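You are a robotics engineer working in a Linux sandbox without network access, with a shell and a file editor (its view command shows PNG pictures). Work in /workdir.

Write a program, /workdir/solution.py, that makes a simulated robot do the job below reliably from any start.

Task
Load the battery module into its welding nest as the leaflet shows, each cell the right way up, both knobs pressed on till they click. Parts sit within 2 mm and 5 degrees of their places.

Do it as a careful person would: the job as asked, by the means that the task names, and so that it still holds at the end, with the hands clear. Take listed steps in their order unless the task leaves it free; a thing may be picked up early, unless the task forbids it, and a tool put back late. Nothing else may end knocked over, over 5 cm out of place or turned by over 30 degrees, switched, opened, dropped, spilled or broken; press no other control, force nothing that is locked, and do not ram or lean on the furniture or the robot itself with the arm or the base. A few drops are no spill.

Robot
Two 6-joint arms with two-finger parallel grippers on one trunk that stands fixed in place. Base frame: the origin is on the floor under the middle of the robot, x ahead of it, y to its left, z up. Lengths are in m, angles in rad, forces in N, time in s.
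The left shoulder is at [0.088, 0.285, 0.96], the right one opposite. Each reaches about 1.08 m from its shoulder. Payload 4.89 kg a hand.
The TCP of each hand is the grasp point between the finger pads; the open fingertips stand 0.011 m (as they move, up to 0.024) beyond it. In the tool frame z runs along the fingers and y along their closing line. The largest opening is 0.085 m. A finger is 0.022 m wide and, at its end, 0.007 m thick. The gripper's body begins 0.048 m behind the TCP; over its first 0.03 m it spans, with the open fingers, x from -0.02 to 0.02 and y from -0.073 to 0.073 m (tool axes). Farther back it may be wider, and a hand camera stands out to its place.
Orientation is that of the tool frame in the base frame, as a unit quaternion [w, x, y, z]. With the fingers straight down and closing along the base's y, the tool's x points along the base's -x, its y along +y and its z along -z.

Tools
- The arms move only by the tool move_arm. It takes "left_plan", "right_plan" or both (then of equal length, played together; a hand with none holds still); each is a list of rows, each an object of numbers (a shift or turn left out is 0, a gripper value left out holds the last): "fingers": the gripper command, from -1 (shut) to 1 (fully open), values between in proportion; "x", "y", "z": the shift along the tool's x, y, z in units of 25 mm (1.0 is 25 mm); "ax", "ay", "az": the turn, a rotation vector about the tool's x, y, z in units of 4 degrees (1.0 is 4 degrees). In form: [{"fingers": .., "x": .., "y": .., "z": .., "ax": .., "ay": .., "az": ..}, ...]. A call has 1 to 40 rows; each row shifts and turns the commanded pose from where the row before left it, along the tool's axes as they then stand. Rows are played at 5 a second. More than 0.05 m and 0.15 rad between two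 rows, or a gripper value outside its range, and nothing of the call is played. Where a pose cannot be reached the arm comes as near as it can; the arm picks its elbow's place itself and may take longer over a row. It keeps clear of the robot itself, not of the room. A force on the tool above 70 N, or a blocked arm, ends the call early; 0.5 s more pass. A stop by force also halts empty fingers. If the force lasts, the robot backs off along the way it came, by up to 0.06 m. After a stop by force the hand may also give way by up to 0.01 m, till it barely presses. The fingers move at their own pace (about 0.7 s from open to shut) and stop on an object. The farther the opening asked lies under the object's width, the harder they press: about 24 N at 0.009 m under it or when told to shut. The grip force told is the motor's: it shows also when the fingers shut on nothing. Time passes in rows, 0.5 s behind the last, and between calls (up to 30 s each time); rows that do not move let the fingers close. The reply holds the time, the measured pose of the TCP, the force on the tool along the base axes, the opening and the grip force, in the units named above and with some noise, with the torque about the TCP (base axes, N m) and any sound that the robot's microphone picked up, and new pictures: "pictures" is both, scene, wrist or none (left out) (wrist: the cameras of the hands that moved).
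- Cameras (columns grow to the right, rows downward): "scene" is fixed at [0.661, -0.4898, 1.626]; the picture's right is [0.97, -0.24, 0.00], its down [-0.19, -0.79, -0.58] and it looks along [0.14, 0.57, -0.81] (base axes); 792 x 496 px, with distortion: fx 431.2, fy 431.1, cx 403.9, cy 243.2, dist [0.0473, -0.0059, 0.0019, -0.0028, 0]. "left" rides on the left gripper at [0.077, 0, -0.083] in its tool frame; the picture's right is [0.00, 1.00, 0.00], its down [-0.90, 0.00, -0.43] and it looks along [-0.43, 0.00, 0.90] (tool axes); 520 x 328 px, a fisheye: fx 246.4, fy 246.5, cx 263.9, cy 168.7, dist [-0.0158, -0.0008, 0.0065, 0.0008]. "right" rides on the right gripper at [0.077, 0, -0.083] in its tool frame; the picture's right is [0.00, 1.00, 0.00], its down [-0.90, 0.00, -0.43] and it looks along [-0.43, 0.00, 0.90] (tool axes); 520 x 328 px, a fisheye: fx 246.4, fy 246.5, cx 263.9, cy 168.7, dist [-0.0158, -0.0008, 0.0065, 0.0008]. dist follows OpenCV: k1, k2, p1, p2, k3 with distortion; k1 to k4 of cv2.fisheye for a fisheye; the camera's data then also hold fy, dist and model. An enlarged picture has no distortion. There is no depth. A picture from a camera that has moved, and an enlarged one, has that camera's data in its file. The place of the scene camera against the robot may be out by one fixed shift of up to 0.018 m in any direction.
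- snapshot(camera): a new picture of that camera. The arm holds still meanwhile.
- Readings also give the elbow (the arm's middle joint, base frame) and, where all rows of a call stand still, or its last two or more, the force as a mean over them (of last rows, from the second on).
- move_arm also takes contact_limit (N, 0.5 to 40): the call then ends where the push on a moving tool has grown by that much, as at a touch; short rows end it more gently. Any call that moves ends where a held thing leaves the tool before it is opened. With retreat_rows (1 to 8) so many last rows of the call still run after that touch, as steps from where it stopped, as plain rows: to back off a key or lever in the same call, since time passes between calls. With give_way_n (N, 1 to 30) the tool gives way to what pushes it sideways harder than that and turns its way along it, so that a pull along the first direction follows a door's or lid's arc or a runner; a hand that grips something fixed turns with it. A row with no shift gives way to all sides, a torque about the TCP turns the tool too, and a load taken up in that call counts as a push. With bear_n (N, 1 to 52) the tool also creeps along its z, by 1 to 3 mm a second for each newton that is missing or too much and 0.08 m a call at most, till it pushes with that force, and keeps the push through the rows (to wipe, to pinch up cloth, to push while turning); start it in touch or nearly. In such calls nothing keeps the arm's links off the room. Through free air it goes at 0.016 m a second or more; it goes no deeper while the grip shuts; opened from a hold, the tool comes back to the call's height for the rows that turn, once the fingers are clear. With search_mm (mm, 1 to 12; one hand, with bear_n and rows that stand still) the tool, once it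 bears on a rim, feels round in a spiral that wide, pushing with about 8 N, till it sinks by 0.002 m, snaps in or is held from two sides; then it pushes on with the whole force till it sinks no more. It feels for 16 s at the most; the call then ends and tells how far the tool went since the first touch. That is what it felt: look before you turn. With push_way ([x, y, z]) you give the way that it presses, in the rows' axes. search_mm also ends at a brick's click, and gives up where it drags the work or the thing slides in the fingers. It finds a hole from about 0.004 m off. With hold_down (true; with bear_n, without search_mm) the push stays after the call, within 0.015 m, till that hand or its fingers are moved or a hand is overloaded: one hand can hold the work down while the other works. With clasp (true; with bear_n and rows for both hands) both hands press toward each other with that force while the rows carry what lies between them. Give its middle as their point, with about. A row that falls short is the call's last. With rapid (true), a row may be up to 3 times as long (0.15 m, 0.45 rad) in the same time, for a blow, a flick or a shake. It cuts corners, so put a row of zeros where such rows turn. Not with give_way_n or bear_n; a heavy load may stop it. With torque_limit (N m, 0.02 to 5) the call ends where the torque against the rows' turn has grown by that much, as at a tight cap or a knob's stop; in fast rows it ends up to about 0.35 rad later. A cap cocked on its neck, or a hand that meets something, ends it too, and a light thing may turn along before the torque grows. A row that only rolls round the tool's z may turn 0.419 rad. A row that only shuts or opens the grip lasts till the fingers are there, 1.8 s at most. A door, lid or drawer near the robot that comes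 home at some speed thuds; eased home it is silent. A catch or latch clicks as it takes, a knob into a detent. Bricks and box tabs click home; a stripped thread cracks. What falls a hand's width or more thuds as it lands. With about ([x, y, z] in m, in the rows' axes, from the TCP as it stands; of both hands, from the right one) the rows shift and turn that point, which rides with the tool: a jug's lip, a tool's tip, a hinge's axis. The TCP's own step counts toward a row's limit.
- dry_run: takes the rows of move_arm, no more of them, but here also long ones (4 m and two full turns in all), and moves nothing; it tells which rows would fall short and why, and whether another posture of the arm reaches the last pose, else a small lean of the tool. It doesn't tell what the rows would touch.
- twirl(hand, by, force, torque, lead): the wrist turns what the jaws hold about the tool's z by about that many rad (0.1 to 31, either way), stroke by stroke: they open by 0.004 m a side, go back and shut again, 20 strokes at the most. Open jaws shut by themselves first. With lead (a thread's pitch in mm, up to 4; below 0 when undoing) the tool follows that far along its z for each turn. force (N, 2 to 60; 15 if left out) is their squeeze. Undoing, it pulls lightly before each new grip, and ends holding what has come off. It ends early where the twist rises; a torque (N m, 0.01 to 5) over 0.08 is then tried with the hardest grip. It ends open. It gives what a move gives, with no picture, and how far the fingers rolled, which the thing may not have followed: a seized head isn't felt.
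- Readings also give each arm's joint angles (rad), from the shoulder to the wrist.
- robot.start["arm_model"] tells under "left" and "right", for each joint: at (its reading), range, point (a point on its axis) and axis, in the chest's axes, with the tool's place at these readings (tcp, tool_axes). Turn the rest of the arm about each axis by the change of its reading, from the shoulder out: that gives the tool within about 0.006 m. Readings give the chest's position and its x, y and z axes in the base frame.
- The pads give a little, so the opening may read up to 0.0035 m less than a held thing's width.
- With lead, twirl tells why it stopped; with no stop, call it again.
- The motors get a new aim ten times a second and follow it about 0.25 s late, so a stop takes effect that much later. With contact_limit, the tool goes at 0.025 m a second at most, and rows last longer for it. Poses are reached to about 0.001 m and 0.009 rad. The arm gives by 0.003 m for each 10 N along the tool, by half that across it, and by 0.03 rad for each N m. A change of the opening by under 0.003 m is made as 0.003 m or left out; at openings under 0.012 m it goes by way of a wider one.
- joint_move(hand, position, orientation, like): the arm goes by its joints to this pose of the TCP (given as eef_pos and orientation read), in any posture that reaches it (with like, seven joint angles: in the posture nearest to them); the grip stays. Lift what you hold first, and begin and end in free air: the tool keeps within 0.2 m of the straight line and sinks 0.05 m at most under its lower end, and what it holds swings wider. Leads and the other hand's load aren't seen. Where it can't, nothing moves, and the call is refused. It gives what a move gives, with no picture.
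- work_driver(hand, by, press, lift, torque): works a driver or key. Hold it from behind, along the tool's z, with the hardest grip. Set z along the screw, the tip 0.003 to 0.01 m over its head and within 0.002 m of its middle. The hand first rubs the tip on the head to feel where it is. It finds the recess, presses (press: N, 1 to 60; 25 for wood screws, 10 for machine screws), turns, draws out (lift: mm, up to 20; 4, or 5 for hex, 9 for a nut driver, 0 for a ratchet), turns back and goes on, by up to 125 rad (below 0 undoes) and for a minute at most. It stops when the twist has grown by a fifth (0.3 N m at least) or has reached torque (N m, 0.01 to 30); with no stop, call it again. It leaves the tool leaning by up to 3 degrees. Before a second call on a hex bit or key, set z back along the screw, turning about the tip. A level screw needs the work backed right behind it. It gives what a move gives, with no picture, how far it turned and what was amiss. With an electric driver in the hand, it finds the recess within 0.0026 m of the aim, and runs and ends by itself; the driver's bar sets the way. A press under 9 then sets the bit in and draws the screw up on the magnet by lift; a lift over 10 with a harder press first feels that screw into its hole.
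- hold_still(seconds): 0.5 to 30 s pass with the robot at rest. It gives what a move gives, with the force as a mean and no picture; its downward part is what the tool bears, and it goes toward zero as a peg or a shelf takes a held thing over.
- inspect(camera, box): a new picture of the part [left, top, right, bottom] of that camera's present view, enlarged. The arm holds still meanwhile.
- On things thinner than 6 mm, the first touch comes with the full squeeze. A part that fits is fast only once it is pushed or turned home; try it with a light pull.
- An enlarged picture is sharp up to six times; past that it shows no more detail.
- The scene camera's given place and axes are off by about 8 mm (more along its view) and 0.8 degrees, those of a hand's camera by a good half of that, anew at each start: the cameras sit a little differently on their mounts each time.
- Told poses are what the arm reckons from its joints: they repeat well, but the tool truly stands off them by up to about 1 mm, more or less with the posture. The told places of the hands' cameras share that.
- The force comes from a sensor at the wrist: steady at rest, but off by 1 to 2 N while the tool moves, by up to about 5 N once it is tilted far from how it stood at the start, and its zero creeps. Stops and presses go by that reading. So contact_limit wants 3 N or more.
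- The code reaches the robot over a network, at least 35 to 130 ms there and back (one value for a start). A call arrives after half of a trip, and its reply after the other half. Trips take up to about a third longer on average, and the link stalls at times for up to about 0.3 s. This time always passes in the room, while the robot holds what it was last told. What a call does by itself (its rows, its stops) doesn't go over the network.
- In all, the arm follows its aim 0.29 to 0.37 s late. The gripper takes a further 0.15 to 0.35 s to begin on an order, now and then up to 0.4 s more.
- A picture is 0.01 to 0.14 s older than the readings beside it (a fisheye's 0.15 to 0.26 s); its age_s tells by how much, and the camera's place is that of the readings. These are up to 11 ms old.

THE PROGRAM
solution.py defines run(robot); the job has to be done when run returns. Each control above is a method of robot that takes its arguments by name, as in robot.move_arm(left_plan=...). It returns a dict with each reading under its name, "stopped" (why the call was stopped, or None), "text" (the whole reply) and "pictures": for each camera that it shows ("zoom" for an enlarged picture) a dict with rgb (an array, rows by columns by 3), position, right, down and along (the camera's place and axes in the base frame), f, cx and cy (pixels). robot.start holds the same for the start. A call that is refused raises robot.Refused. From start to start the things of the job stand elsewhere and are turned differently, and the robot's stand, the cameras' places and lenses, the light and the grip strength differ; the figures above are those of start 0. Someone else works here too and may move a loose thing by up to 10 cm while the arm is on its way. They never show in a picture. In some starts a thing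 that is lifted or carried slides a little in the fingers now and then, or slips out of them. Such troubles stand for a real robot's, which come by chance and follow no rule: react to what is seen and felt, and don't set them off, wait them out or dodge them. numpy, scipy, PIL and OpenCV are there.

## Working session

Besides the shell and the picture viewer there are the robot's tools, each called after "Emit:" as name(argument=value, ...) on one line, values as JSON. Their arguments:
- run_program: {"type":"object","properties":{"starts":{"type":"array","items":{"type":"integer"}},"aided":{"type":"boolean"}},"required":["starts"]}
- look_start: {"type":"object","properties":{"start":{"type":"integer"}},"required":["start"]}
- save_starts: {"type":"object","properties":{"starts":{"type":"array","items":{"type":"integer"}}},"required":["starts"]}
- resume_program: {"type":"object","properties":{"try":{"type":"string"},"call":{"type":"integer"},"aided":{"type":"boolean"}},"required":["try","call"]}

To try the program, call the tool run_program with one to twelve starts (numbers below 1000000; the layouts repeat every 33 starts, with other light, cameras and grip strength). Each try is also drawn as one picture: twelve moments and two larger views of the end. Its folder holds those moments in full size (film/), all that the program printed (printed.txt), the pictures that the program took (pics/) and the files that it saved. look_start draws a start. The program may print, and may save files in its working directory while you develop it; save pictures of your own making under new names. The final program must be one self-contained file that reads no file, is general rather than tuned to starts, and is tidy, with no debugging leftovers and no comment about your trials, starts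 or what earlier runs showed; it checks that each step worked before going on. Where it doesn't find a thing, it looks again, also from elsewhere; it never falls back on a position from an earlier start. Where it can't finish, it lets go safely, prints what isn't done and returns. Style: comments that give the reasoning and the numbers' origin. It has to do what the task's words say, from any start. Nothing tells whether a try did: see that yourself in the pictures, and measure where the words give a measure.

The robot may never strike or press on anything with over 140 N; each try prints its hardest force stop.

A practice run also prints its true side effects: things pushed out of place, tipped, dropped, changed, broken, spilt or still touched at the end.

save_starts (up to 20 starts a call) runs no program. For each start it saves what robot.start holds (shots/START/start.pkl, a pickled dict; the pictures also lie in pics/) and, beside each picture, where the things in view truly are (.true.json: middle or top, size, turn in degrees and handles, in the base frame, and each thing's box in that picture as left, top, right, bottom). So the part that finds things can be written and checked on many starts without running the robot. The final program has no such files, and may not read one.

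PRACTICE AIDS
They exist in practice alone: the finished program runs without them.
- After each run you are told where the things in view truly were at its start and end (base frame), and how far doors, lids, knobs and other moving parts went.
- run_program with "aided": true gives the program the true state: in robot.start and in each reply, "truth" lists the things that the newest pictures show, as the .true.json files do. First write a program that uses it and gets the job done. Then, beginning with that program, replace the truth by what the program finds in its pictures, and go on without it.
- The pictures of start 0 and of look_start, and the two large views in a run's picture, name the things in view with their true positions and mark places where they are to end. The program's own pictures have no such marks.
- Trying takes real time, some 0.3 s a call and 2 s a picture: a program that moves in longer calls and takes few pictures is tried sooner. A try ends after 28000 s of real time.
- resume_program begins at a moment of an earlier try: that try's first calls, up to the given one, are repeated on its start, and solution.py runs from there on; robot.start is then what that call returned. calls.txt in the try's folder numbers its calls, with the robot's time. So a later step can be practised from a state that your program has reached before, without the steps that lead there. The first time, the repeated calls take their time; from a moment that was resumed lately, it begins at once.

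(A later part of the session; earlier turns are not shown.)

```bash
cd /workdir; cat dev/e_finding.py
```

```text
# ----------------------------------------------------------------------------------------------
# Finding things: a colour pattern on a chart of the table proposes places, the edges confirm them.
# ----------------------------------------------------------------------------------------------

GRID = 2 * MM
CHART_X, CHART_Y = np.arange(0.5, 1.22, GRID), np.arange(-0.74, 0.74, GRID)   # as far as the arms reach
CONVINCING = 0.7   # the merit of a fit in plain view; a part that lies another way up than thought gets 0.67 at most


def tints(colours):
    """How surely (0 to 1) each colour is one of the job's. Shares of the sum don't mind shadows."""
    r, g, b = np.moveaxis(colours / (colours.sum(axis=-1, keepdims=True) + 0.1), -1, 0)
    red = ramp(r + b - 2 * g, 0.18, 0.32) * ramp(r - b, 0.1, 0.2)
    blue = ramp(b - r, 0.12, 0.24)
    return {"red": red, "blue": blue, "cell": np.maximum(red, blue), "warm": ramp(r - b, 0.1, 0.22) * (1 - red), "green": ramp(2 * g - r - b, 0.12, 0.28),
            "dark": ramp(colours.max(axis=-1), 0.58, 0.42),
            "black": ramp(colours.max(axis=-1), 0.34, 0.2)}


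def evidence(picture, tint):
    if tint == "hole":   # darker than its surroundings in every direction, unlike an edge or a shadow line
        grey = picture.image.max(axis=2)
        strokes = (cv2.line(np.zeros((23, 23), np.uint8), (x, y), (22 - x, 22 - y), 1) for i in (0, 5, 11, 17) for x, y in ((i, 0), (22, i)))
        filled = np.min([cv2.morphologyEx(grey, cv2.MORPH_CLOSE, stroke) for stroke in strokes], axis=0)
        return ramp(1 - grey / (filled + 0.02), 0.06, 0.25)
    return tints(picture.image)[tint]


def chart(pictures, tint, level, screens=()):
    """A tint at one height over the table (rows y, columns x), and where it was seen at all."""
    x, y = np.meshgrid(np.float32(CHART_X), np.float32(CHART_Y))
    total, weight = np.zeros((2,) + x.shape, np.float32)
    plane = np.array([[GRID, 0, CHART_X[0]], [0, GRID, CHART_Y[0]], [0, 0, level], [0, 0, 1]])
    for p in pictures:
        H = np.array([[p.focal, 0, p.centre[0]], [0, p.focal, p.centre[1]], [0, 0, 1]]) @ (inv(p.T) @ plane)[:3]
        free, shown = (cv2.warpPerspective(image, H, x.shape[::-1], flags=cv2.INTER_LINEAR | cv2.WARP_INVERSE_MAP)
                       for image in (p.free(screens, level), cv2.blur(evidence(p, tint), (3, 3))))
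        slant = ((x - p.eye[0]) ** 2 + (y - p.eye[1]) ** 2) / (p.eye[2] - level) ** 2
        w = free / (0.3 + slant) ** 2   # steep views weigh most
        total += w * shown
        weight += w
    return total / (weight + 1e-3), weight > 0.1


def table_top(pictures):
    """Which of the chart is table, and where its front edge is: the floor around it is dark."""
    floor = chart(pictures, "dark", TABLE)[0]
    columns = (floor[np.abs(CHART_Y) < 0.3].mean(axis=0) > 0.45) & (CHART_X < 0.7)
    front = CHART_X[columns].max(initial=CHART_X[0]) + GRID
    rows = floor[:, (CHART_X > front) & (CHART_X < front + 0.35)].mean(axis=1) > 0.75
    beside = binary_opening(rows, np.ones(10))   # a streak under 20 mm is a black part in line with a shadow
    return np.outer(~beside, CHART_X > front), front


def spot(x, y):
    return block(x, y, (-50, 50))


def dot(x, y, radius):
    return drum(x, y, radius, (-50, 50))


def distance(points, solids):
    return np.min([solid.distance(points) for solid in solids] + [np.ones(len(points))], axis=0)


def overlaps(shape, T, solids):
    """Whether the upper half of a thing would lie inside other things (the foot of a cell may: in the tray)."""
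    body = shape.solids[0].at(T)
    points = body.grown(-min(3 * MM, body.half.min() / 2)).skin(8 * MM)
    return (distance(points[points[:, 2] >= body.T[2, 3] - 1e-6], solids) < 0).mean() > 0.12


def genuine(fit, tint, screens):
    """The long parts' outline also fits one another and the table's edge: the mask has to show its holes, the others their colour."""
    picture = fit.sets[0].picture
    if fit.shape is MASK:
        return abs(unit(picture.eye - fit.T[:3, 3]) @ fit.T[:3, 2]) > 0.25
    corners = apply(fit.T @ fit.shape.solids[0].T, np.array(list(itertools.product((-82, -72, 72, 82), (-18, 18), [0]))) * MM)
    shown = tints(picture.colours(corners))[tint][picture.visible(corners, screens)]
    return shown.sum() >= 0.4 * len(shown)


def confirm(shape, guess, pictures, spread, screens, tries=4):
    """The better fit of those in the two pictures that show the place best."""
    points = apply(guess, shape.edges[:, :3])
    merit = np.array([p.visible(points, screens).mean() ** 2 / np.linalg.norm(p.eye - guess[:3, 3]) for p in pictures])
    return max((search(shape, guess, [pictures[i]], spread, 5.5 * MM, screens, tries)
                for i in np.argsort(-merit)[:2] if merit[i] >= 0.3 * merit.max()), key=lambda f: f.merit)


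class Pattern:
    """How a resting thing looks from above: spots of a tint at some height, with a rim that lacks the tint."""

    def __init__(self, shape, tint, level, spots, turns, rests=(np.eye(4),), spread=(4, 1, 0.3, 4), tries=4, least=0.4):
        self.shape, self.tint, self.level, self.spots, self.least = shape, tint, level * MM, spots, least
        self.turns, self.rests, self.spread, self.tries = np.asarray(turns) * DEG, rests, spread, tries
        self.size = int(max(np.linalg.norm(s.T[:2, 3]) + np.linalg.norm(s.half[:2]) for s in spots) / GRID) + 4

    def template(self, yaw):
        x, y = np.meshgrid(*[np.arange(-self.size, self.size + 1) * GRID] * 2)
        points = apply(spin(EZ, -yaw), np.c_[x.ravel(), y.ravel(), 0 * x.ravel()])
        d = distance(points, self.spots).reshape(x.shape) / GRID
        on = np.clip(0.5 - d, 0, 1)
        rim = np.clip(3.5 - d, 0, 1) - on
        return np.float32(on / on.sum() - rim / rim.sum())

    def proposals(self, pictures, screens, area, ground):
        """Poses on a ground of this height where the pattern shows, the clearest first."""
        shown, seen = chart(pictures, self.tint, ground + self.level, screens)
        # What is wider than 100 mm both ways is the floor or other furniture, not a part.
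        wide = cv2.morphologyEx(np.maximum(shown, ~seen) * area, cv2.MORPH_OPEN, np.ones((51, 51), np.uint8))
        shown = np.maximum(shown - wide, 0) * area
        scores = np.array([cv2.filter2D(shown, -1, self.template(a), borderType=cv2.BORDER_CONSTANT) for a in self.turns])
        best, which = scores.max(axis=0), scores.argmax(axis=0)
        while best.max() > 0.15:
            row, column = np.unravel_index(best.argmax(), best.shape)
            yield flat(CHART_X[column], CHART_Y[row], ground, self.turns[which[row, column]])
            cv2.circle(best, (int(column), int(row)), self.size // 2 + 1, 0, -1)

    def find(self, pictures, known, wanted, area, ground=TABLE):
        """The best fits, up to so many, that overlap neither each other nor the known solids."""
        found, fits = [], []
        for guess in itertools.islice(self.proposals(pictures, known, area, ground), wanted + 5):
            fits += [confirm(self.shape, guess @ rest, pictures, doubt(*self.spread, rest[2, :3]), known, self.tries)
                     for rest in self.rests]
            found, taken = [], list(known)
            for fit in sorted(fits, key=lambda f: -f.merit):
                if (len(found) < wanted and fit.score > 0.55 and fit.merit > self.least and not overlaps(self.shape, fit.T, taken)
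                        and (self.shape not in LONG_PARTS or genuine(fit, self.tint, known))):
                    found.append(fit)
                    taken += self.shape.at(fit.T)
            if sum(f.merit > CONVINCING for f in found) == wanted:
                break
        return found


def rests(shape, tilt, ways=1):
    """Poses of a tipped thing that faces so many ways."""
    return [spin(EZ, 2 * np.pi * i / ways) @ tipped(shape, tilt) for i in range(ways)]


def long_part(shape, tint, level, spots, tilts, *others, heights=(0, 10), spread=(7, 6, 8, 4), tries=10):
    """A long part lies on the table, on the 10 mm rails, or aslant on both. Unless that is plain to see, it may have tumbled."""
    upright = [shift(z=height * MM) for height in heights]
    tumbled = [rest for tilt in tilts for rest in rests(shape, tilt, 1 if tilt == 180 else 2)]
    return [Pattern(shape, tint, level, spots, HALF_TURN, upright, spread, tries, CONVINCING),
            *(Pattern(shape, *other, HALF_TURN, poses, (7, 4, 6, 4), 16, CONVINCING) for *other, poses in others),
            Pattern(shape, tint, level, spots, HALF_TURN, tumbled, (7, 6, 8, 4), tries, CONVINCING),
            Pattern(shape, tint, level, spots, HALF_TURN, upright + tumbled[:2], (7, 6, 8, 4), tries)]


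HALF_TURN, QUARTER_TURN, FACING_ROBOT = np.arange(-180, 0, 4), np.arange(0, 90, 6), np.arange(-130, -49, 2)
LONG_PART, LONG_SIDE, SQUARE, HALF_SQUARE = ([spot((-x, x), (-y, y))] for x, y in ((92, 28), (92, 10), (24, 24), (11, 24)))
# Large things come first: what they cover is no longer taken for something small of the same colour.
# The later patterns of a kind, for one that has fallen, are tried only while one is missing.
PATTERNS = [
    Pattern(NEST, "red", 15, [spot((x - 10, x + 10), (-7, 7)) for x in COLUMNS[::2]], FACING_ROBOT,
            [shift(0, 39 * MM, NEST_THICKNESS)]),
    Pattern(LEAFLET, "red", 18, [spot((x - 7, x + 7), (-5, 5)) for x in (-37.4, 0, 37.4)], FACING_ROBOT,
            [shift(-100 * MM, -8 * MM, 3 * MM) @ spin(EX, 60.5 * DEG)], (5, 3, 2, 3)),
    *long_part(PLATE, "green", 12, LONG_PART, [22]),
    *long_part(UPPER, "warm", 20, LONG_PART, [22], ("warm", 48, LONG_SIDE, rests(UPPER, 90, 2))),
    *long_part(LOWER, "dark", 24, LONG_PART, [22, 116, 180],   # on its side, its sleeves draw the dark patch 10 mm their way
               ("dark", 24, LONG_PART, [turned @ shift(y=0.01) @ tipped(LOWER, 90) for turned in EITHER_WAY]), tries=16),
    *long_part(MASK, "hole", 20, [dot(x, y, 4) for x, y in POCKETS + [(x, 0) for x in POSTS]], [22, 180],
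               ("hole", 26, [dot(x, 0.6 * y, 4) for x, y in POCKETS], rests(MASK, 55, 2)),
               ("warm", 18, [dot(x, y, 7) for x, y in POCKETS], rests(MASK, 55, 2) + rests(MASK, 180)),
               heights=[0], spread=(5, 4, 3, 5)),
    Pattern(CELL, "red", 67, [dot(0, 0, 11)], [0], spread=(5, 1, 1, 1)),
    Pattern(CELL, "cell", 11, [spot((-35, 35), (-10.5, 10.5))], HALF_TURN, rests(CELL, 90, 2), (5, 6, 10, 4), 10),
    Pattern(CELL, "red", 67, [dot(0, 0, 11)], [0], spread=(5, 2, 3, 1), tries=10),
    Pattern(CELL, "blue", 67, [dot(0, 0, 11)], [0], rests(CELL, 180), (5, 2, 3, 1), 10),
    Pattern(BRIDGE, "warm", 2, SQUARE, QUARTER_TURN),
    Pattern(BRIDGE, "warm", 11, SQUARE, QUARTER_TURN, rests(BRIDGE, 180) + rests(BRIDGE, 153, 4), (4, 2, 4, 5)),
    Pattern(TERMINAL, "warm", 2, HALF_SQUARE, HALF_TURN, rests(TERMINAL, 0, 2)),
    Pattern(TERMINAL, "warm", 7, HALF_SQUARE, HALF_TURN, rests(TERMINAL, -152, 2) + rests(TERMINAL, 90, 2), (5, 2, 4, 5)),
    Pattern(KNOB, "black", 14, [dot(0, 0, 11.5)], [0], spread=(5, 1, 1, 1)),
    Pattern(KNOB, "black", 11, [dot(0, 0, 12.5)], [0], rests(KNOB, 90, 8), (4, 1, 2, 12)),
]
# The tray and the rails are screwed down with the nest, so they are looked for beside it.
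BESIDE_NEST = {TRAY: flat(-0.275, 0.02, -NEST_THICKNESS), RAILS: flat(0.27, -0.005, -NEST_THICKNESS, np.pi / 2)}
NUMBERS = {CELL: 10, BRIDGE: 2, KNOB: 2}   # of all else there is one
SURE = 0.12   # the least margin for which way round a thing lies; clear views give 0.2 and more


def clarity(shape, T, pictures, screens):
    """How clearly the pictures show the shape's faint edges (walls, ridge) where this pose puts them."""
    edges = shape.edges[shape.edges[:, 15] == 3]
    points, across = apply(T, edges[:, :3]), edges[:, 6:9] @ T[:3, :3].T
    contrasts = []
    for picture in pictures:
        seen = picture.visible(points, screens)
        if seen.mean() > 0.5:
            u = picture.pixels(points[seen])
            normal = unit(picture.pixels(points[seen] + 1e-4 * across[seen]) - u)
            profile = picture.sample(u[:, None] + np.linspace(-2, 2, 5)[None, :, None] * normal[:, None])
            change = np.linalg.norm(profile.max(axis=1) - profile.min(axis=1), axis=1)
            contrasts.append(np.median(change / profile.sum(axis=2).mean(axis=1)))
    return np.mean(contrasts) if contrasts else 0.0


def overhang(shape, T, pictures, screens):
    """Whether copper shows (+) or not (-) where this pose has the terminal's tab stand out past its foot."""
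    foot, tab = shape.at(T)
    points = Solid(tab.T, np.maximum(tab.half - 1.5 * MM, 0)).skin(2 * MM)
    total = 0.0
    for picture in pictures:
        beyond = picture.eye + 1.5 * (points - picture.eye)
        seen = picture.visible(points, screens) & ~foot.grown(np.array([1.2, 1.2, 0]) * MM).hides(picture.eye, beyond)
        if seen.any():
            total += (tints(picture.colours(points[seen]))["warm"] - 0.5).sum() / len(points)
    return total


def bore(shape, T, pictures, screens):
    """Whether a dark hole shows (+) or not (-) where this pose has the knob's bore."""
    hole, rim = (apply(T, np.c_[circle(0, 0, radius * MM)[0], np.zeros(20)]) for radius in (2.5, 7))
    shades = [np.median(p.colours(hole)) / np.median(p.colours(rim)) for p in pictures
              if unit(T[:3, 3] - p.eye) @ T[:3, 2] > 0.35 and p.visible(rim, screens).all()]
    return 0.6 - np.mean(shades) if shades else 0.0   # the bore is a tenth as bright as its rim


def which_way(fit, pictures, screens):
    """The fit's pose or its twin, and by what margin the pictures prefer it."""
    shape, picture = fit.shape, fit.sets[0].picture
    # A fallen bar shows that by its tilt, and a tumbled frame is looked at again once it is upright.
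    if shape.twin is None or shape is not KNOB and tilt_of(fit.T) > (20 if shape in BARS else 60) * DEG:
        return fit.T, np.inf
    poses = [fit.T, Fit(shape, fit.T @ shape.twin, [picture], doubt(2, 0.3, 0.3, 2), 2 * MM, screens).T]
    scores = [{TERMINAL: overhang, KNOB: bore}.get(shape, clarity)(shape, T, pictures, screens) for T in poses]
    return poses[np.argmax(scores)], abs(scores[0] - scores[1])


def fits_at_rest(shape, T, picture, screens):
    """Fits for all the ways in which a small thing can rest where the picture shows the pose T."""
    eye, middle = picture.eye, shape.middle(T)
    column = np.linspace(np.r_[middle[:2], TABLE], middle, 60)
    ground = column[distance(column, screens) < 0, 2].max(initial=TABLE)
    for tilt in RESTS[shape]:
        for yaw in range(0, 360 // (1 if tilt % 180 else len(shape.turns)), 30):
            rest = flat(0, 0, ground, yaw * DEG) @ tipped(shape, tilt)
            x, y, _ = eye + (middle - eye) * (shape.middle(rest)[2] - eye[2]) / (middle[2] - eye[2])
            yield Fit(shape, shift(x, y) @ rest, [picture], doubt(5, 2, 2, 15, rest[2, :3]), 8 * MM, screens)


class Thing:
    def __init__(self, shape, T, state):
        self.shape, self.T = shape, T
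        self.state = state   # fixed, loose, held or placed
        self.safe = False   # known to be within reach when its turn comes
        self.certainty = np.inf   # how clearly it was seen which way round it lies

    @property
    def solids(self):
        return self.shape.at(self.T)

    @property
    def spread(self):
        """How far off a close look may find it. A thing that stands level on the table has its height from that."""
        level = abs(self.T[2, 2]) > np.cos((0.5 if self.shape in LONG_PARTS else 3.5) * DEG)
        return doubt(4, 0.7, 0.3, 4) if level and self.shape.skin(self.T, 1)[:, 2].min() < TABLE + 3 * MM else doubt(4, 3, 3, 3)

    def matches(self, T, place, angle):
        """Whether the outline at T is this thing's, whichever way round it lies."""
        twins = [np.eye(4)] if self.shape.twin is None else [np.eye(4), self.shape.twin]
        steps = [offset(self.T @ turned @ twin, T) for turned in self.shape.turns for twin in twins]
        return any(np.linalg.norm(step[:3]) < place and np.linalg.norm(step[3:]) < angle for step in steps)


def locate(thing, picture, screens):
    """The best fit near where a thing was last seen. A small thing that has fallen may rest another way than it seemed to."""
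    shape = thing.shape
    fit = search(shape, thing.T, [picture], thing.spread, 5.5 * MM, screens)
    if fit.score < 0.75 and shape is UPPER:   # upside down, on its walls, it looks much the same but lies 4 mm higher
        fit = max(fit, search(shape, raised(thing.T, 4 * MM), [picture], doubt(4, 2, 1, 3), 5.5 * MM, screens), key=lambda f: f.merit)
    if fit.score < 0.9 and shape in RESTS:
        other = max(fits_at_rest(shape, thing.T, picture, screens), key=lambda f: f.merit)
        fit = other if other.score > 0.6 and other.merit > fit.merit + 0.1 else fit
    for tilt, turned in itertools.product(RESTS.get(shape, ())[1:], shape.turns):
        rest = tipped(shape, tilt)
        ground = fit.T @ turned @ inv(rest)
        if tilt_of(ground) < 9 * DEG and ground[2, 3] < TABLE + 4 * MM:   # the table tells its height better than the picture
            guess = flat(*shape.middle(fit.T)[:2], TABLE, yaw_of(ground)) @ rest
            flush = Fit(shape, guess, [picture], doubt(4, 0.5, 0.3, 4, rest[2, :3]), 4 * MM, screens)
            return flush if flush.score > fit.score - 0.12 else fit
    return fit


class Bench:
    """All that is known to be on the table."""

    def __init__(self):
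        self.things, self.front = [], CHART_X[0]

    def of(self, shape, *states):
        return [t for t in self.things if t.shape is shape and (not states or t.state in states)]

    @property
    def nest(self):
        return self.of(NEST)[0].T

    @property
    def loose(self):
        return [t for t in self.things if t.state == "loose"]

    def on_nest(self, thing):
        """Whether a thing lies where the module is built."""
        return block((-100, 100), (-36, 36), (-2, 200)).at(self.nest).distance(thing.shape.skin(thing.T)).min() < 0

    def by_nest(self, thing):
        """Whether a thing is so near that the stack may be in the hand's way."""
        return NEST.solids[0].at(self.nest).distance(thing.shape.skin(thing.T)).min() < 0.14

    def solids(self, *but):
        return [solid for t in self.things if t.state != "held" and t not in but for solid in t.solids]

    def stack(self):
        """The nest with the long parts that are in it, as one shape."""
        stack = Shape("stack")
        for t in self.of(NEST) + [t for t in self.things if t.state == "placed" and t.shape in LONG_PARTS]:
            stack.include(t.shape, (inv(self.nest) @ t.T)[2, 3])
        return stack

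    def missing(self, shape):
        return NUMBERS.get(shape, 1) - len(self.of(shape))

    def doubtful(self, thing):
        """A bar that seems to lie on another thing of its colour may be no more than that thing's edges."""
        alike = [solid.grown(0.02 * EZ) for t in self.things if t is not thing and t.shape in (*BARS, UPPER) for solid in t.solids]
        return thing.shape in BARS and distance(thing.T[None, :3, 3], alike)[0] < 0

    @property
    def incomplete(self):
        return any(self.missing(pattern.shape) for pattern in PATTERNS) or any(map(self.doubtful, self.loose))

    def take_stock(self, pictures):
        """Finds all loose things anew, and the fixtures that aren't known yet."""
        table, self.front = table_top(pictures)
        before, self.things = self.loose, [t for t in self.things if t.state != "loose"]
        for pattern in PATTERNS:
            if pattern.shape is CELL and self.of(NEST):   # the long parts that cover the rails are known by now
                self.find_beside_nest(pictures)
            self.find(pattern, pictures, table, TABLE)
        if self.of(NEST):
            on_nest = np.hypot(CHART_X - self.nest[0, 3], (CHART_Y[:, None] - self.nest[1, 3]) / 2) < 0.07
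            # What has fallen may lie on the nest, tray and flat parts, or on the lower frame, cells or mask in the nest.
            for ground, area in ((16, table), (39, on_nest), (89, on_nest), (110, on_nest)):
                for pattern in PATTERNS[2:]:
                    self.find(pattern, pictures, area, TABLE + ground * MM)
        for thing in self.loose:
            self.settle(thing, pictures)
            for old in before:   # of a thing that hasn't moved, it may be known already which way round it lies
                if old.certainty > thing.certainty and old.shape is thing.shape and old.matches(thing.T, 6 * MM, 6 * DEG):
                    thing.T, thing.certainty = old.T, old.certainty

    def settle(self, thing, pictures):
        """A long part with nothing under it lies flat on the table, which one view alone hardly shows."""
        level, others = flat(*thing.T[:2, 3], TABLE, yaw_of(thing.T)), self.solids(thing)
        if thing.shape in LONG_PARTS and tilt_of(thing.T) < 10 * DEG and distance(thing.shape.skin(level), others).min() > -MM:
            free, flush = (confirm(thing.shape, T, pictures, spread, others, 0)
                           for T, spread in ((thing.T, thing.spread), (level, doubt(4, 0.7, 0.2, 3))))
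            sunk = thing.shape.skin(free.T, 1)[:, 2].min() < TABLE - 2.5 * MM
            if flush.score > (0.55 if sunk else free.score - 0.12):
                thing.T = flush.T

    def find(self, pattern, pictures, area, ground):
        shape, known = pattern.shape, self.solids()
        for fit in pattern.find(pictures, known, self.missing(shape), area, ground) if self.missing(shape) else ():
            if distance(shape.skin(fit.T), [nest.solids[0] for nest in self.of(NEST)]).min() < -4 * MM:
                continue   # it can't be inside the nest's plate, so it stands on it and is found at that height
            thing = Thing(shape, fit.T, "fixed" if shape in (NEST, LEAFLET) else "loose")
            thing.T, thing.certainty = which_way(fit, pictures, known)
            self.things.append(thing)
            note("found", shape.name, where(thing.T), "score %.2f merit %.2f sure %.2f" % (fit.score, fit.merit, thing.certainty))   # DEV

    def find_beside_nest(self, pictures):
        for shape, place in BESIDE_NEST.items():
            if self.missing(shape):
                fit = confirm(shape, self.nest @ place, pictures, doubt(4, 0.5, 0.1, 1), self.solids())
                if fit.score > 0.4:
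                    self.things.append(Thing(shape, fit.T, "fixed"))
                    note("found", shape.name, where(fit.T), "score %.2f merit %.2f" % (fit.score, fit.merit))   # DEV
```

```bash
cd /workdir; cat dev/f_arm.py dev/g_plan.py
```

```text
# ----------------------------------------------------------------------------------------------
# One arm: moving, gripping and looking.
# ----------------------------------------------------------------------------------------------

class Mishap(Exception):
    """A step didn't go as planned; the job takes a new look and tries again."""


class Impasse(Exception):
    """No way is left to go on."""


WIDE_OPEN = 85 * MM
# Where the hand's camera is said to sit. The true place is measured at the start (Arm.calibrate).
CAMERA = pose((0.077, 0, -0.083), np.c_[EY, (-0.903, 0, -0.4297), (-0.4297, 0, 0.903)])


def straight(A, B, step=0.04):
    """Poses from A (left out) to B, at most so far apart and within a row's turn."""
    d = offset(A, B)
    n = int(max(np.linalg.norm(d[:3]) / step, np.linalg.norm(d[3:]) / 0.13)) + 1
    return [nudge(A, d * (i + 1) / n) for i in range(n)]


class Arm:
    def __init__(self, robot, name):
        self.robot, self.name = robot, name
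        self.model = Kinematics(robot.start["arm_model"][name], robot.start["chest position"])
        self.side = 1 if name == "left" else -1
        view = robot.start["pictures"][name]
        self.focal, self.centre, self.size = view["f"], np.array([view["cx"], view["cy"]]), view["rgb"].shape[1::-1]
        self.home = shift(0.52, 0.45 * self.side, 1.08) @ pointing_down(np.pi)   # out of the other arm's way
        self.mount, self.white = CAMERA, None
        self.nest = None   # the nest's pose as this arm last saw it; the arms differ by a millimetre or two
        self.load = self.grip = None   # the thing in the hand, and how it is held
        self.heard = ""
        self.read(robot.start)

    def read(self, reply):
        w, x, y, z = reply[self.name + "_orientation"]
        self.T = pose(reply[self.name + "_eef_pos"], Rotation.from_quat([x, y, z, w]).as_matrix())
        self.wrench = np.r_[reply[self.name + "_contact_force"], reply[self.name + "_wrist_torque"]]
        self.width = reply[self.name + "_grip_width"]
        self.heard += " ".join(line for line in reply["text"].splitlines() if line.startswith("heard"))
        self.reply = reply   # DEV

    @property
    def joints(self):
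        return self.model.joints(self.T, slack=0.5)

    def play(self, poses, opening=None, rests=1, **limits):
        """Moves through the poses, one a row. Returns why it stopped early, or None."""
        # Counting from the measured pose makes up for the 0.7 mm by which friction leaves the joints short.
        steps = [offset(A, B) / np.repeat([0.025, 4 * DEG], 3) for A, B in zip([self.T] + poses, poses)]
        rows = [dict(zip(("x", "y", "z", "ax", "ay", "az"), step.tolist())) for step in steps]
        self.aim = poses[-1] if poses else self.T   # DEV
        rows += [{} for _ in range(rests)]   # the arm catches up in one; over more, the force is averaged
        if opening is not None:
            rows[0]["fingers"] = float(np.clip(2 * opening / WIDE_OPEN - 1, -1, 1))
        for part in np.array_split(np.arange(len(rows)), -(-len(rows) // 40)):
            reply = self.robot.move_arm(**{self.name + "_plan": [rows[i] for i in part]}, **limits)
            self.read(reply)
            note_move(self, len(part), limits)   # DEV
            if self.load and ("left the tool" in (reply["stopped"] or "") or opening is None and not self.grip.holds(self.width)):
                lost, self.load = self.load, None
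                lost.state = "loose"
                raise Mishap(f"the {lost.shape.name} slipped out of the fingers")
            if reply["stopped"]:
                return reply["stopped"]
        return None

    def move(self, poses, opening=None):
        """A move that should meet nothing."""
        stopped = self.play(poses, opening)
        if stopped:
            raise Mishap(stopped)

    def feel(self, poses, force, rests=1):
        """A slow move that ends at a touch. Returns whether it did."""
        return bool(self.play(poses, rests=rests, contact_limit=force))

    def fingers(self, opening):
        self.play([], opening)

    def look(self, points):
        """An enlarged picture of the part of the view that holds these points."""
        X = apply(inv(self.T @ self.mount), points)
        u = self.centre + self.focal * unit(X[:, :2]) * np.arctan2(np.hypot(X[:, 0], X[:, 1]), X[:, 2])[:, None]
        # Beyond 200 px from the middle the fisheye darkens; a box under 90 px shows no more detail.
        low, high = np.maximum(self.centre - 200, 0), np.minimum(self.centre + 200, self.size)
        a, b = np.clip(u.min(axis=0) - 6, low, high), np.clip(u.max(axis=0) + 6, low, high)
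        half = np.minimum(max((b - a).max() / 2, 45), (high - low) / 2)
        middle = np.clip((a + b) / 2, low + half, high - half)
        reply = self.robot.inspect(camera=self.name, box=[int(v) for v in np.r_[middle - half, middle + half]])
        hand = finger_solids(self.width) + linkage_solids(self.width) + PALM
        screens = [solid.at(self.T).grown(1.2 * MM) for solid in hand]
        picture = Picture(reply["pictures"]["zoom"], self.T, self.mount, screens, self.white)
        note_picture(self, picture, reply)   # DEV
        return picture

    def look_at_fingers(self):
        picture = self.look(apply(self.T, [(x, y, z) for x in (-0.012, 0.012) for y in (-0.052, 0.052) for z in (-0.03, 0.016)]))
        picture.tool, picture.mount, picture.screens = np.eye(4), CAMERA, []
        return picture

    def calibrate(self, pictures):
        """The camera's true place on the hand, from where it sees the open pads. It may be 15 mm out and more."""
        pads, spread = make_pads(self.width), doubt(8, 8, 1.5, 1.5)
        starts = [CAMERA @ shift(x * MM, y * MM, z * MM) @ inv(CAMERA) @ PADS_AXES
                  for x in range(-16, 17, 4) for y in range(-15, 16, 6) for z in range(-24, 25, 8)]
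        fit = max((Fit(pads, PADS_AXES, pictures, spread, start=start) for start in starts), key=lambda f: f.score)
        note_fit("pads", fit, PADS_AXES)   # DEV
        if fit.score < 0.65:
            raise Mishap(f"the {self.name} camera doesn't show the fingers clearly")
        self.mount = PADS_AXES @ inv(fit.T) @ CAMERA
        return pads, PADS_AXES, doubt(0.1, 0.1, 0.1, 0.1), pictures


# ----------------------------------------------------------------------------------------------
# Planning: how to grip a thing, how the arm stands for it, and which way it travels.
# ----------------------------------------------------------------------------------------------

HOVER = TABLE + 0.088   # hand and load travel at least this high: 18 mm over a standing cell
OVER_POSTS = TABLE + NEST_THICKNESS + POST_HEIGHT + 0.016
LINK_RADIUS = 0.07


class Grip:
    """How the hand sits on a part: G is the tool's pose in the part's axes."""

    def __init__(self, G, width, play, cost=0.0):
        self.G, self.width, self.cost = G, width, cost
        # Orders under 12 mm go by way of a wider opening, which there may be no room for.
        self.opening, self.release = (max(width + extra, 12.5 * MM) for extra in (2 * play, 6.5 * MM))

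    def holds(self, opening):
        """Whether shut fingers have the part between them; the pads give by up to 3.5 mm."""
        return max(self.width - 4.5 * MM, self.width / 2) < opening < self.width + 1.5 * MM

    def slipped(self, G):
        return Grip(G, self.width, (self.opening - self.width) / 2)


def grip_from_above(x, y, low, heading, pitch, width, play, cost=0.0, axes=np.eye(4)):
    """The pads meet over (x, y), with the fingertips' lowest corner at the height low (mm, degrees)."""
    G = pointing_down(heading * DEG, pitch * DEG)
    sine, cosine = abs(np.sin(pitch * DEG)), np.cos(pitch * DEG)
    tip = np.r_[(x, y) + 6 * G[:2, 2], low + max(8 * sine, 11 * sine - 3 * cosine)] * MM
    G[:3, 3] = tip - fingertip(width * MM) * G[:3, 2]
    return Grip(axes @ G, width * MM, play * MM, cost + (pitch / 25) ** 2)


PITCHES = (0, 10, -10, 20, -20, 30, -30, 40, -37)   # leaning the hand adds reach, and lifts the camera over a post
FINE_PITCHES = range(-35, 41, 5)   # behind the nest, the reach and the stack leave only a few degrees


def grips_across(lows, headings=(0,)):
    """A long part is held across its 56 mm, as near its middle as posts and neighbours allow."""
    return [grip_from_above(x, 0, low, heading, pitch, 56, play, (x / 35) ** 2 + extra + (play < 6))
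            for x in range(-50, 51, 10) for low, extra in lows for heading in headings for pitch in PITCHES
            for play in (6, 3.5)]


def grips_upside_down(shape, low):
    """Off the middle, which is left to the other hand."""
    return [grip_from_above(x, 0, low, heading, pitch, 56, play, play < 6, inv(tipped(shape, 180)))
            for x in (-34, 34) for heading in (0, 180) for pitch in PITCHES for play in (6, 3.5)]


def grips_on_end(length, depth, diameter, axes=np.eye(4)):
    return [grip_from_above(0, 0, length - depth, 0, pitch, diameter, play, play < 6, axes)
            for pitch in PITCHES for play in (6, 3.5)]


GRIPS = {
    # On the rails the fingers can reach past the plate's 4 mm; on the table they must stop short.
    PLATE: grips_across([(-2.5, 0), (0.9, 0.6), (1.8, 2)]),
    LOWER: grips_across([(4, 0), (10, 1)]) + grips_upside_down(LOWER, 39),
    UPPER: grips_across([(1.5, 0), (4, 1)], (0, 180)) + grips_upside_down(UPPER, 3),
    MASK: grips_across([(8, 0), (13, 1)]) + grips_upside_down(MASK, 0.9),
    # A cell is held by its last 13 mm: then it is 6 mm into its pocket with the fingers above its neighbours.
    CELL: grips_on_end(70, 13, 21) + grips_on_end(70, 13, 21, tipped(CELL, 180)),
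    KNOB: grips_on_end(22.5, 18, 22) + grips_on_end(22.5, 12, 22),
    BRIDGE: [grip_from_above(0, y, 4, 90, pitch, 8, 5, abs(y) / 10) for y in (0, -10, 10) for pitch in FINE_PITCHES]
    + [grip_from_above(0, 0, 5.5, 0, pitch, 48, 4, 2) for pitch in FINE_PITCHES],
    # The tab will stand 12 mm from a post, so the fingers take it near one end.
    TERMINAL: [grip_from_above(10.5, side * y, 4, heading, pitch, 2, 5, (y - 10) / 3)
               for y in (11, 13, 15, 17) for side in (-1, 1) for heading in (90, -90) for pitch in PITCHES]
    + [grip_from_above(7, 0, 4.7, heading, pitch, 28, 4, 0.5) for heading in (0, 180) for pitch in FINE_PITCHES],
}


def grips_to_roll(shape, tilts, width, alongs=(0,)):
    """For a thing that lies tipped: a hand that leans one way to take it and the other way to leave it rolls it upright."""
    return [grip_from_above(x, 0, low, heading, pitch, width, play, extra + (play < 6) - 0.9 * (pitch / 25) ** 2, inv(tipped(shape, tilt)))
            for tilt in tilts for x in alongs for heading in (0, 180) for pitch in (0, 20, -20, 35, -35, 45, -45, 53, 60)
            for low, extra in ((2, 0), (5, 1)) for play in (6, 3.5)]


def grips_to_shift(shape, tilt, width):
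    """At right angles to those: they only take it to where there is room."""
    return [grip_from_above(0, 0, 3.5, heading, pitch, width, 4, 2, inv(tipped(shape, tilt)))
            for heading in (90, -90) for pitch in PITCHES]


# These serve only to take a thing to a better spot on the table.
SPARE_GRIPS = {
    LOWER: [grip_from_above(80, 0, 33, heading, pitch, 19, 7, 3) for heading in range(0, 360, 20) for pitch in PITCHES + (50,)],
    CELL: grips_to_roll(CELL, [90], 21, (0, 15, -15)) + grips_to_shift(CELL, 90, 70),
    KNOB: grips_to_roll(KNOB, [90, 180], 22) + grips_to_shift(KNOB, 90, 22.5),
    BRIDGE: grips_to_roll(BRIDGE, [153, 180], 48) + grips_to_shift(BRIDGE, 180, 48),
    TERMINAL: grips_to_roll(TERMINAL, [90, -152], 48) + grips_to_shift(TERMINAL, 90, 2),
}


@functools.lru_cache
def hand_points(opening_mm):
    """Points on the hand, each with the distance it should keep; the less exact the model, the larger."""
    opening = opening_mm * MM
    groups = ((finger_solids(opening), 4, 0.7), (linkage_solids(opening) + PALM, 8, 2), (HOUSINGS, 12, 6))
    skins = [np.vstack([solid.skin(spacing * MM) for solid in solids]) for solids, spacing, _ in groups]
    return np.vstack(skins), np.concatenate([np.full(len(s), g[2] * MM) for s, g in zip(skins, groups)])


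def link_points(arm, q):
    """Middles of balls that hold the forearm and the wrist."""
    elbow, first, second, third, tool = arm.model.links(q)
    return np.vstack([np.linspace(elbow, first, 6), second, third, third + 0.05 * tool[:3, 2]])


def body_solids(arm, T, q, opening):
    balls = [Solid(pose(p), (LINK_RADIUS,) * 3, True) for p in link_points(arm, q)]
    return balls + [solid.at(T) for solid in finger_solids(opening) + linkage_solids(opening) + PALM + HOUSINGS]


def room(points, margins, solids, enough=0.015):
    """The least distance, beyond their margins, from the points to the solids."""
    low, high = (points - margins[:, None]).min(axis=0) - enough, (points + margins[:, None]).max(axis=0) + enough
    least = enough
    for solid in solids:
        reach = np.abs(solid.T[:3, :3]) @ solid.half
        if (solid.T[:3, 3] + reach > low).all() and (solid.T[:3, 3] - reach < high).all():
            least = min(least, (solid.distance(points) - margins).min())
    return least


def link_room(arm, q, solids):
    links = link_points(arm, q)
    return min(room(links, np.full(len(links), LINK_RADIUS), solids), links[:, 2].min() - LINK_RADIUS - TABLE - 0.015)


def hand_room(arm, T, q, opening, solids):
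    points, margins = hand_points(round(opening / MM))
    points = apply(T, points)
    if (points[:, 2] - margins).min() < TABLE:
        return -1.0
    return min(room(points, margins, solids), link_room(arm, q, solids))


def strain(q, near):
    """How awkward a posture is: a stretched elbow, a wrist near its ends, a long way from the posture near."""
    return (2 * ramp(q[2], 0.8, 0.42) + ramp(abs(q[5]), 2.5, 2.95) + ramp(abs(q[4] - np.pi / 2), 0.9, 1.3)
            + 0.12 * np.abs(q - near).sum())


def postures(arm, shape, grip, T, near, steepest=1.0):
    """The ways in which the arm can have this grip on a part at T: (cost, pose of the part, joints), best first."""
    poses = (T @ turned for turned in shape.turns)
    found = [(P, arm.model.joints(P @ grip.G)) for P in poses if P[2, :3] @ grip.G[:3, 2] <= steepest]
    return sorted(((strain(q, near), P, q) for P, q in found if q is not None), key=lambda item: item[0])


class Stance:
    """A hand at a part that rests at T. It comes and goes along up, and lets go gap above the part's rest."""

    def __init__(self, arm, grip, T, cost, gap, up, rise):
        self.arm, self.grip, self.T, self.cost, self.gap, self.up, self.rise = arm, grip, T, cost, gap, up, rise

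    def tool(self, height=0.0):
        return pose(self.up * height) @ self.T @ self.grip.G

    def height(self):
        """How far above the part's rest the hand stands now."""
        return (self.arm.T - self.tool())[:3, 3] @ self.up


def stance(arm, shape, grip, T, solids, opening, gaps=(0.0,), clear=HOVER, limit=np.inf):
    """The best stance for a grip, from which the part can rise to the height clear; None if none is below limit."""
    best, depth = None, clear - shape.skin(T, 1)[:, 2].min()
    for cost, P, q in postures(arm, shape, grip, T, arm.joints, steepest=-0.45):
        if cost >= limit:
            break
        closing = (P @ grip.G)[:3, 1]
        up = unit(EZ - closing[2] * closing)   # along the pads, so that they slide past the part
        if abs(closing[2]) > 0.5 or arm.model.joints(pose(up * depth / up[2]) @ P @ grip.G) is None:
            continue
        for gap in gaps:
            tool = pose(up * gap) @ P @ grip.G
            free = hand_room(arm, tool, q, opening, solids)
            if free > 0 and hand_room(arm, tool, q, grip.width, []) > 0:
                total = cost + 1.5 * max(1 - free / 0.006, 0) ** 2 + gap / 0.012 + 4 * abs(closing[2])
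                if total < limit:
                    best, limit = Stance(arm, grip, P, total, gap, up, depth / up[2]), total
                break
    return best


def eased(step, solids):
    """A stance planned anew after a close look: rather than be given up, it may lose 1 mm of its margins."""
    return step(solids) or step([solid.grown(-MM) for solid in solids])


def cheapest(arm, grips, *steps, limit=np.inf):
    """The grip that is cheapest over all the steps, which give stances: (cost, stances), or None."""
    best = None
    for grip in sorted(grips, key=lambda g: g.cost):
        cost, stances = grip.cost, []
        for step in steps:
            found = step(arm, grip, limit - cost) if cost < limit else None
            if not found:
                break
            cost, stances = cost + found.cost, stances + [found]
        else:
            best, limit = (cost, stances), cost
    return best


def sweep(arm, A, B):
    """Poses from A to B with all joints turning evenly, or None if one is out of reach."""
    a, b = arm.model.joints(A, slack=0.5), arm.model.joints(B, slack=0.05)
    if a is None or b is None:
        return None
    for n in itertools.count(1):
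        poses = [arm.model.forward(a + (b - a) * i / n) for i in range(n + 1)]
        steps = np.array([offset(P, Q) for P, Q in zip(poses, poses[1:])])
        if np.linalg.norm(steps[:, :3], axis=1).max() < 0.045 and np.linalg.norm(steps[:, 3:], axis=1).max() < 0.14:
            return poses[1:-1] + [B]


def route(arm, goal, solids):
    """Poses that take hand and load to the goal clear of everything: directly, else higher or nearer the robot."""
    points, margins = hand_points(round(arm.width / MM))
    if arm.load:
        skin = arm.load.shape.skin(inv(arm.grip.G))
        points, margins = np.vstack([points, skin]), np.r_[margins, np.zeros(len(skin))]
    lowest = lambda T: apply(T, points)[:, 2].min()

    def free(T):
        q = arm.model.joints(T, slack=0.15)
        if q is None:
            return -1.0
        return min(room(apply(T, points), margins, solids), link_room(arm, q, solids), lowest(T) - HOVER + 0.02)

    start = arm.T
    for back, height in itertools.product((0, 0.08, 0.2), (0, 0.89, 0.96, 1.05)):
        A, B = (shift(-back, 0, max(height - lowest(T), 0)) @ T for T in (start, goal))
        across = sweep(arm, A, B)
        if across is None:
            continue
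        # The arm lags by 0.3 s and cuts corners, hence 12 mm of room and a pause at each corner.
        out, in_ = ([] if apart(P, Q) < MM else straight(P, Q) for P, Q in ((start, A), (B, goal)))
        between = [nudge(P, offset(P, Q) / 2) for P, Q in zip([A] + across, across)]
        if (all(free(T) > 0.012 for T in across[:-1] + between)
                and all(free(T) > min(0.012, free(end) - 2 * MM) for leg, end in ((out, start), (in_, goal)) for T in leg)):
            return out + out[-1:] + across + across[-1:] * bool(in_) + in_
    return None


def viewpoint(target, distance, heading, pitch):
    """The tool's pose from which its camera sees the target 13 degrees above the middle, clear of the fingers."""
    T = pointing_down(heading, pitch)
    camera = T @ CAMERA @ spin(EX, 13 * DEG)
    return pose(target - distance * camera[:3, 2] - camera[:3, 3]) @ T


def viewpoints(arm, target, distance, headings, pitches, solids):
    """Those of the viewpoints that the arm can take."""
    for heading, pitch in itertools.product(headings, pitches):
        T = viewpoint(target, distance, heading, pitch * DEG)
        q = arm.model.joints(T)
        if q is not None and hand_room(arm, T, q, WIDE_OPEN, solids) > 0.014:
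            yield T


def around(target, radius):
    return np.asarray(target) + radius * np.vstack([np.eye(3)[:2], -np.eye(3)[:2]])


def meeting(giver, taker, shape, held, wanted, solids):
    """Stances for handing a part over in the air, as low over the table as the wrists allow; or None."""
    end = np.sign(wanted.G[2, 2]) * giver.side   # the part's z lies roughly across the robot
    spins = (0,) if shape.turns is ANY_WAY else range(0, 360 // len(shape.turns), 20)
    homes = {arm: arm.model.joints(arm.home) for arm in (giver, taker)}
    for z in (0.93, 0.98, 1.03, 1.1):
        options = []
        for azimuth, rise, y, roll in itertools.product(range(-45, 46, 15), range(-45, 46, 15), (0, 0.1, -0.1), spins):
            T = (shift(0.72, y, z) @ spin(EZ, azimuth * DEG) @ spin(EX, (rise - 90 * end) * DEG) @ spin(EZ, roll * DEG)
                 @ inv(shape.solids[0].T))
            ways = [[way for way in postures(arm, shape, grip, T, homes[arm])[:4]
                     if link_points(arm, way[2])[:, 2].min() > HOVER + LINK_RADIUS] for arm, grip in ((giver, held), (taker, wanted))]
            options += [(a[0] + b[0], a, b) for a, b in itertools.product(*ways)]
        for cost, (_, A, qa), (_, B, qb) in sorted(options, key=lambda option: option[0])[:40]:
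            # Each hand comes and goes along its own fingers.
            give, take = (Stance(arm, grip, P, cost, 0.0, -(P @ grip.G)[:3, 2], 0.045)
                          for arm, grip, P in ((giver, held, A), (taker, wanted, B)))
            others = {give: [], take: body_solids(giver, give.tool(), qa, held.width)}
            if cost < 3.5 and all(s.arm.model.joints(s.tool(s.rise)) is not None
                                  and hand_room(s.arm, s.tool(s.rise), q, s.grip.opening, solids) > 0.014
                                  and hand_room(s.arm, s.tool(), q, s.grip.opening, solids + others[s]) > 0.002
                                  for s, q in ((give, qa), (take, qb))):
                return give, take
    return None
```

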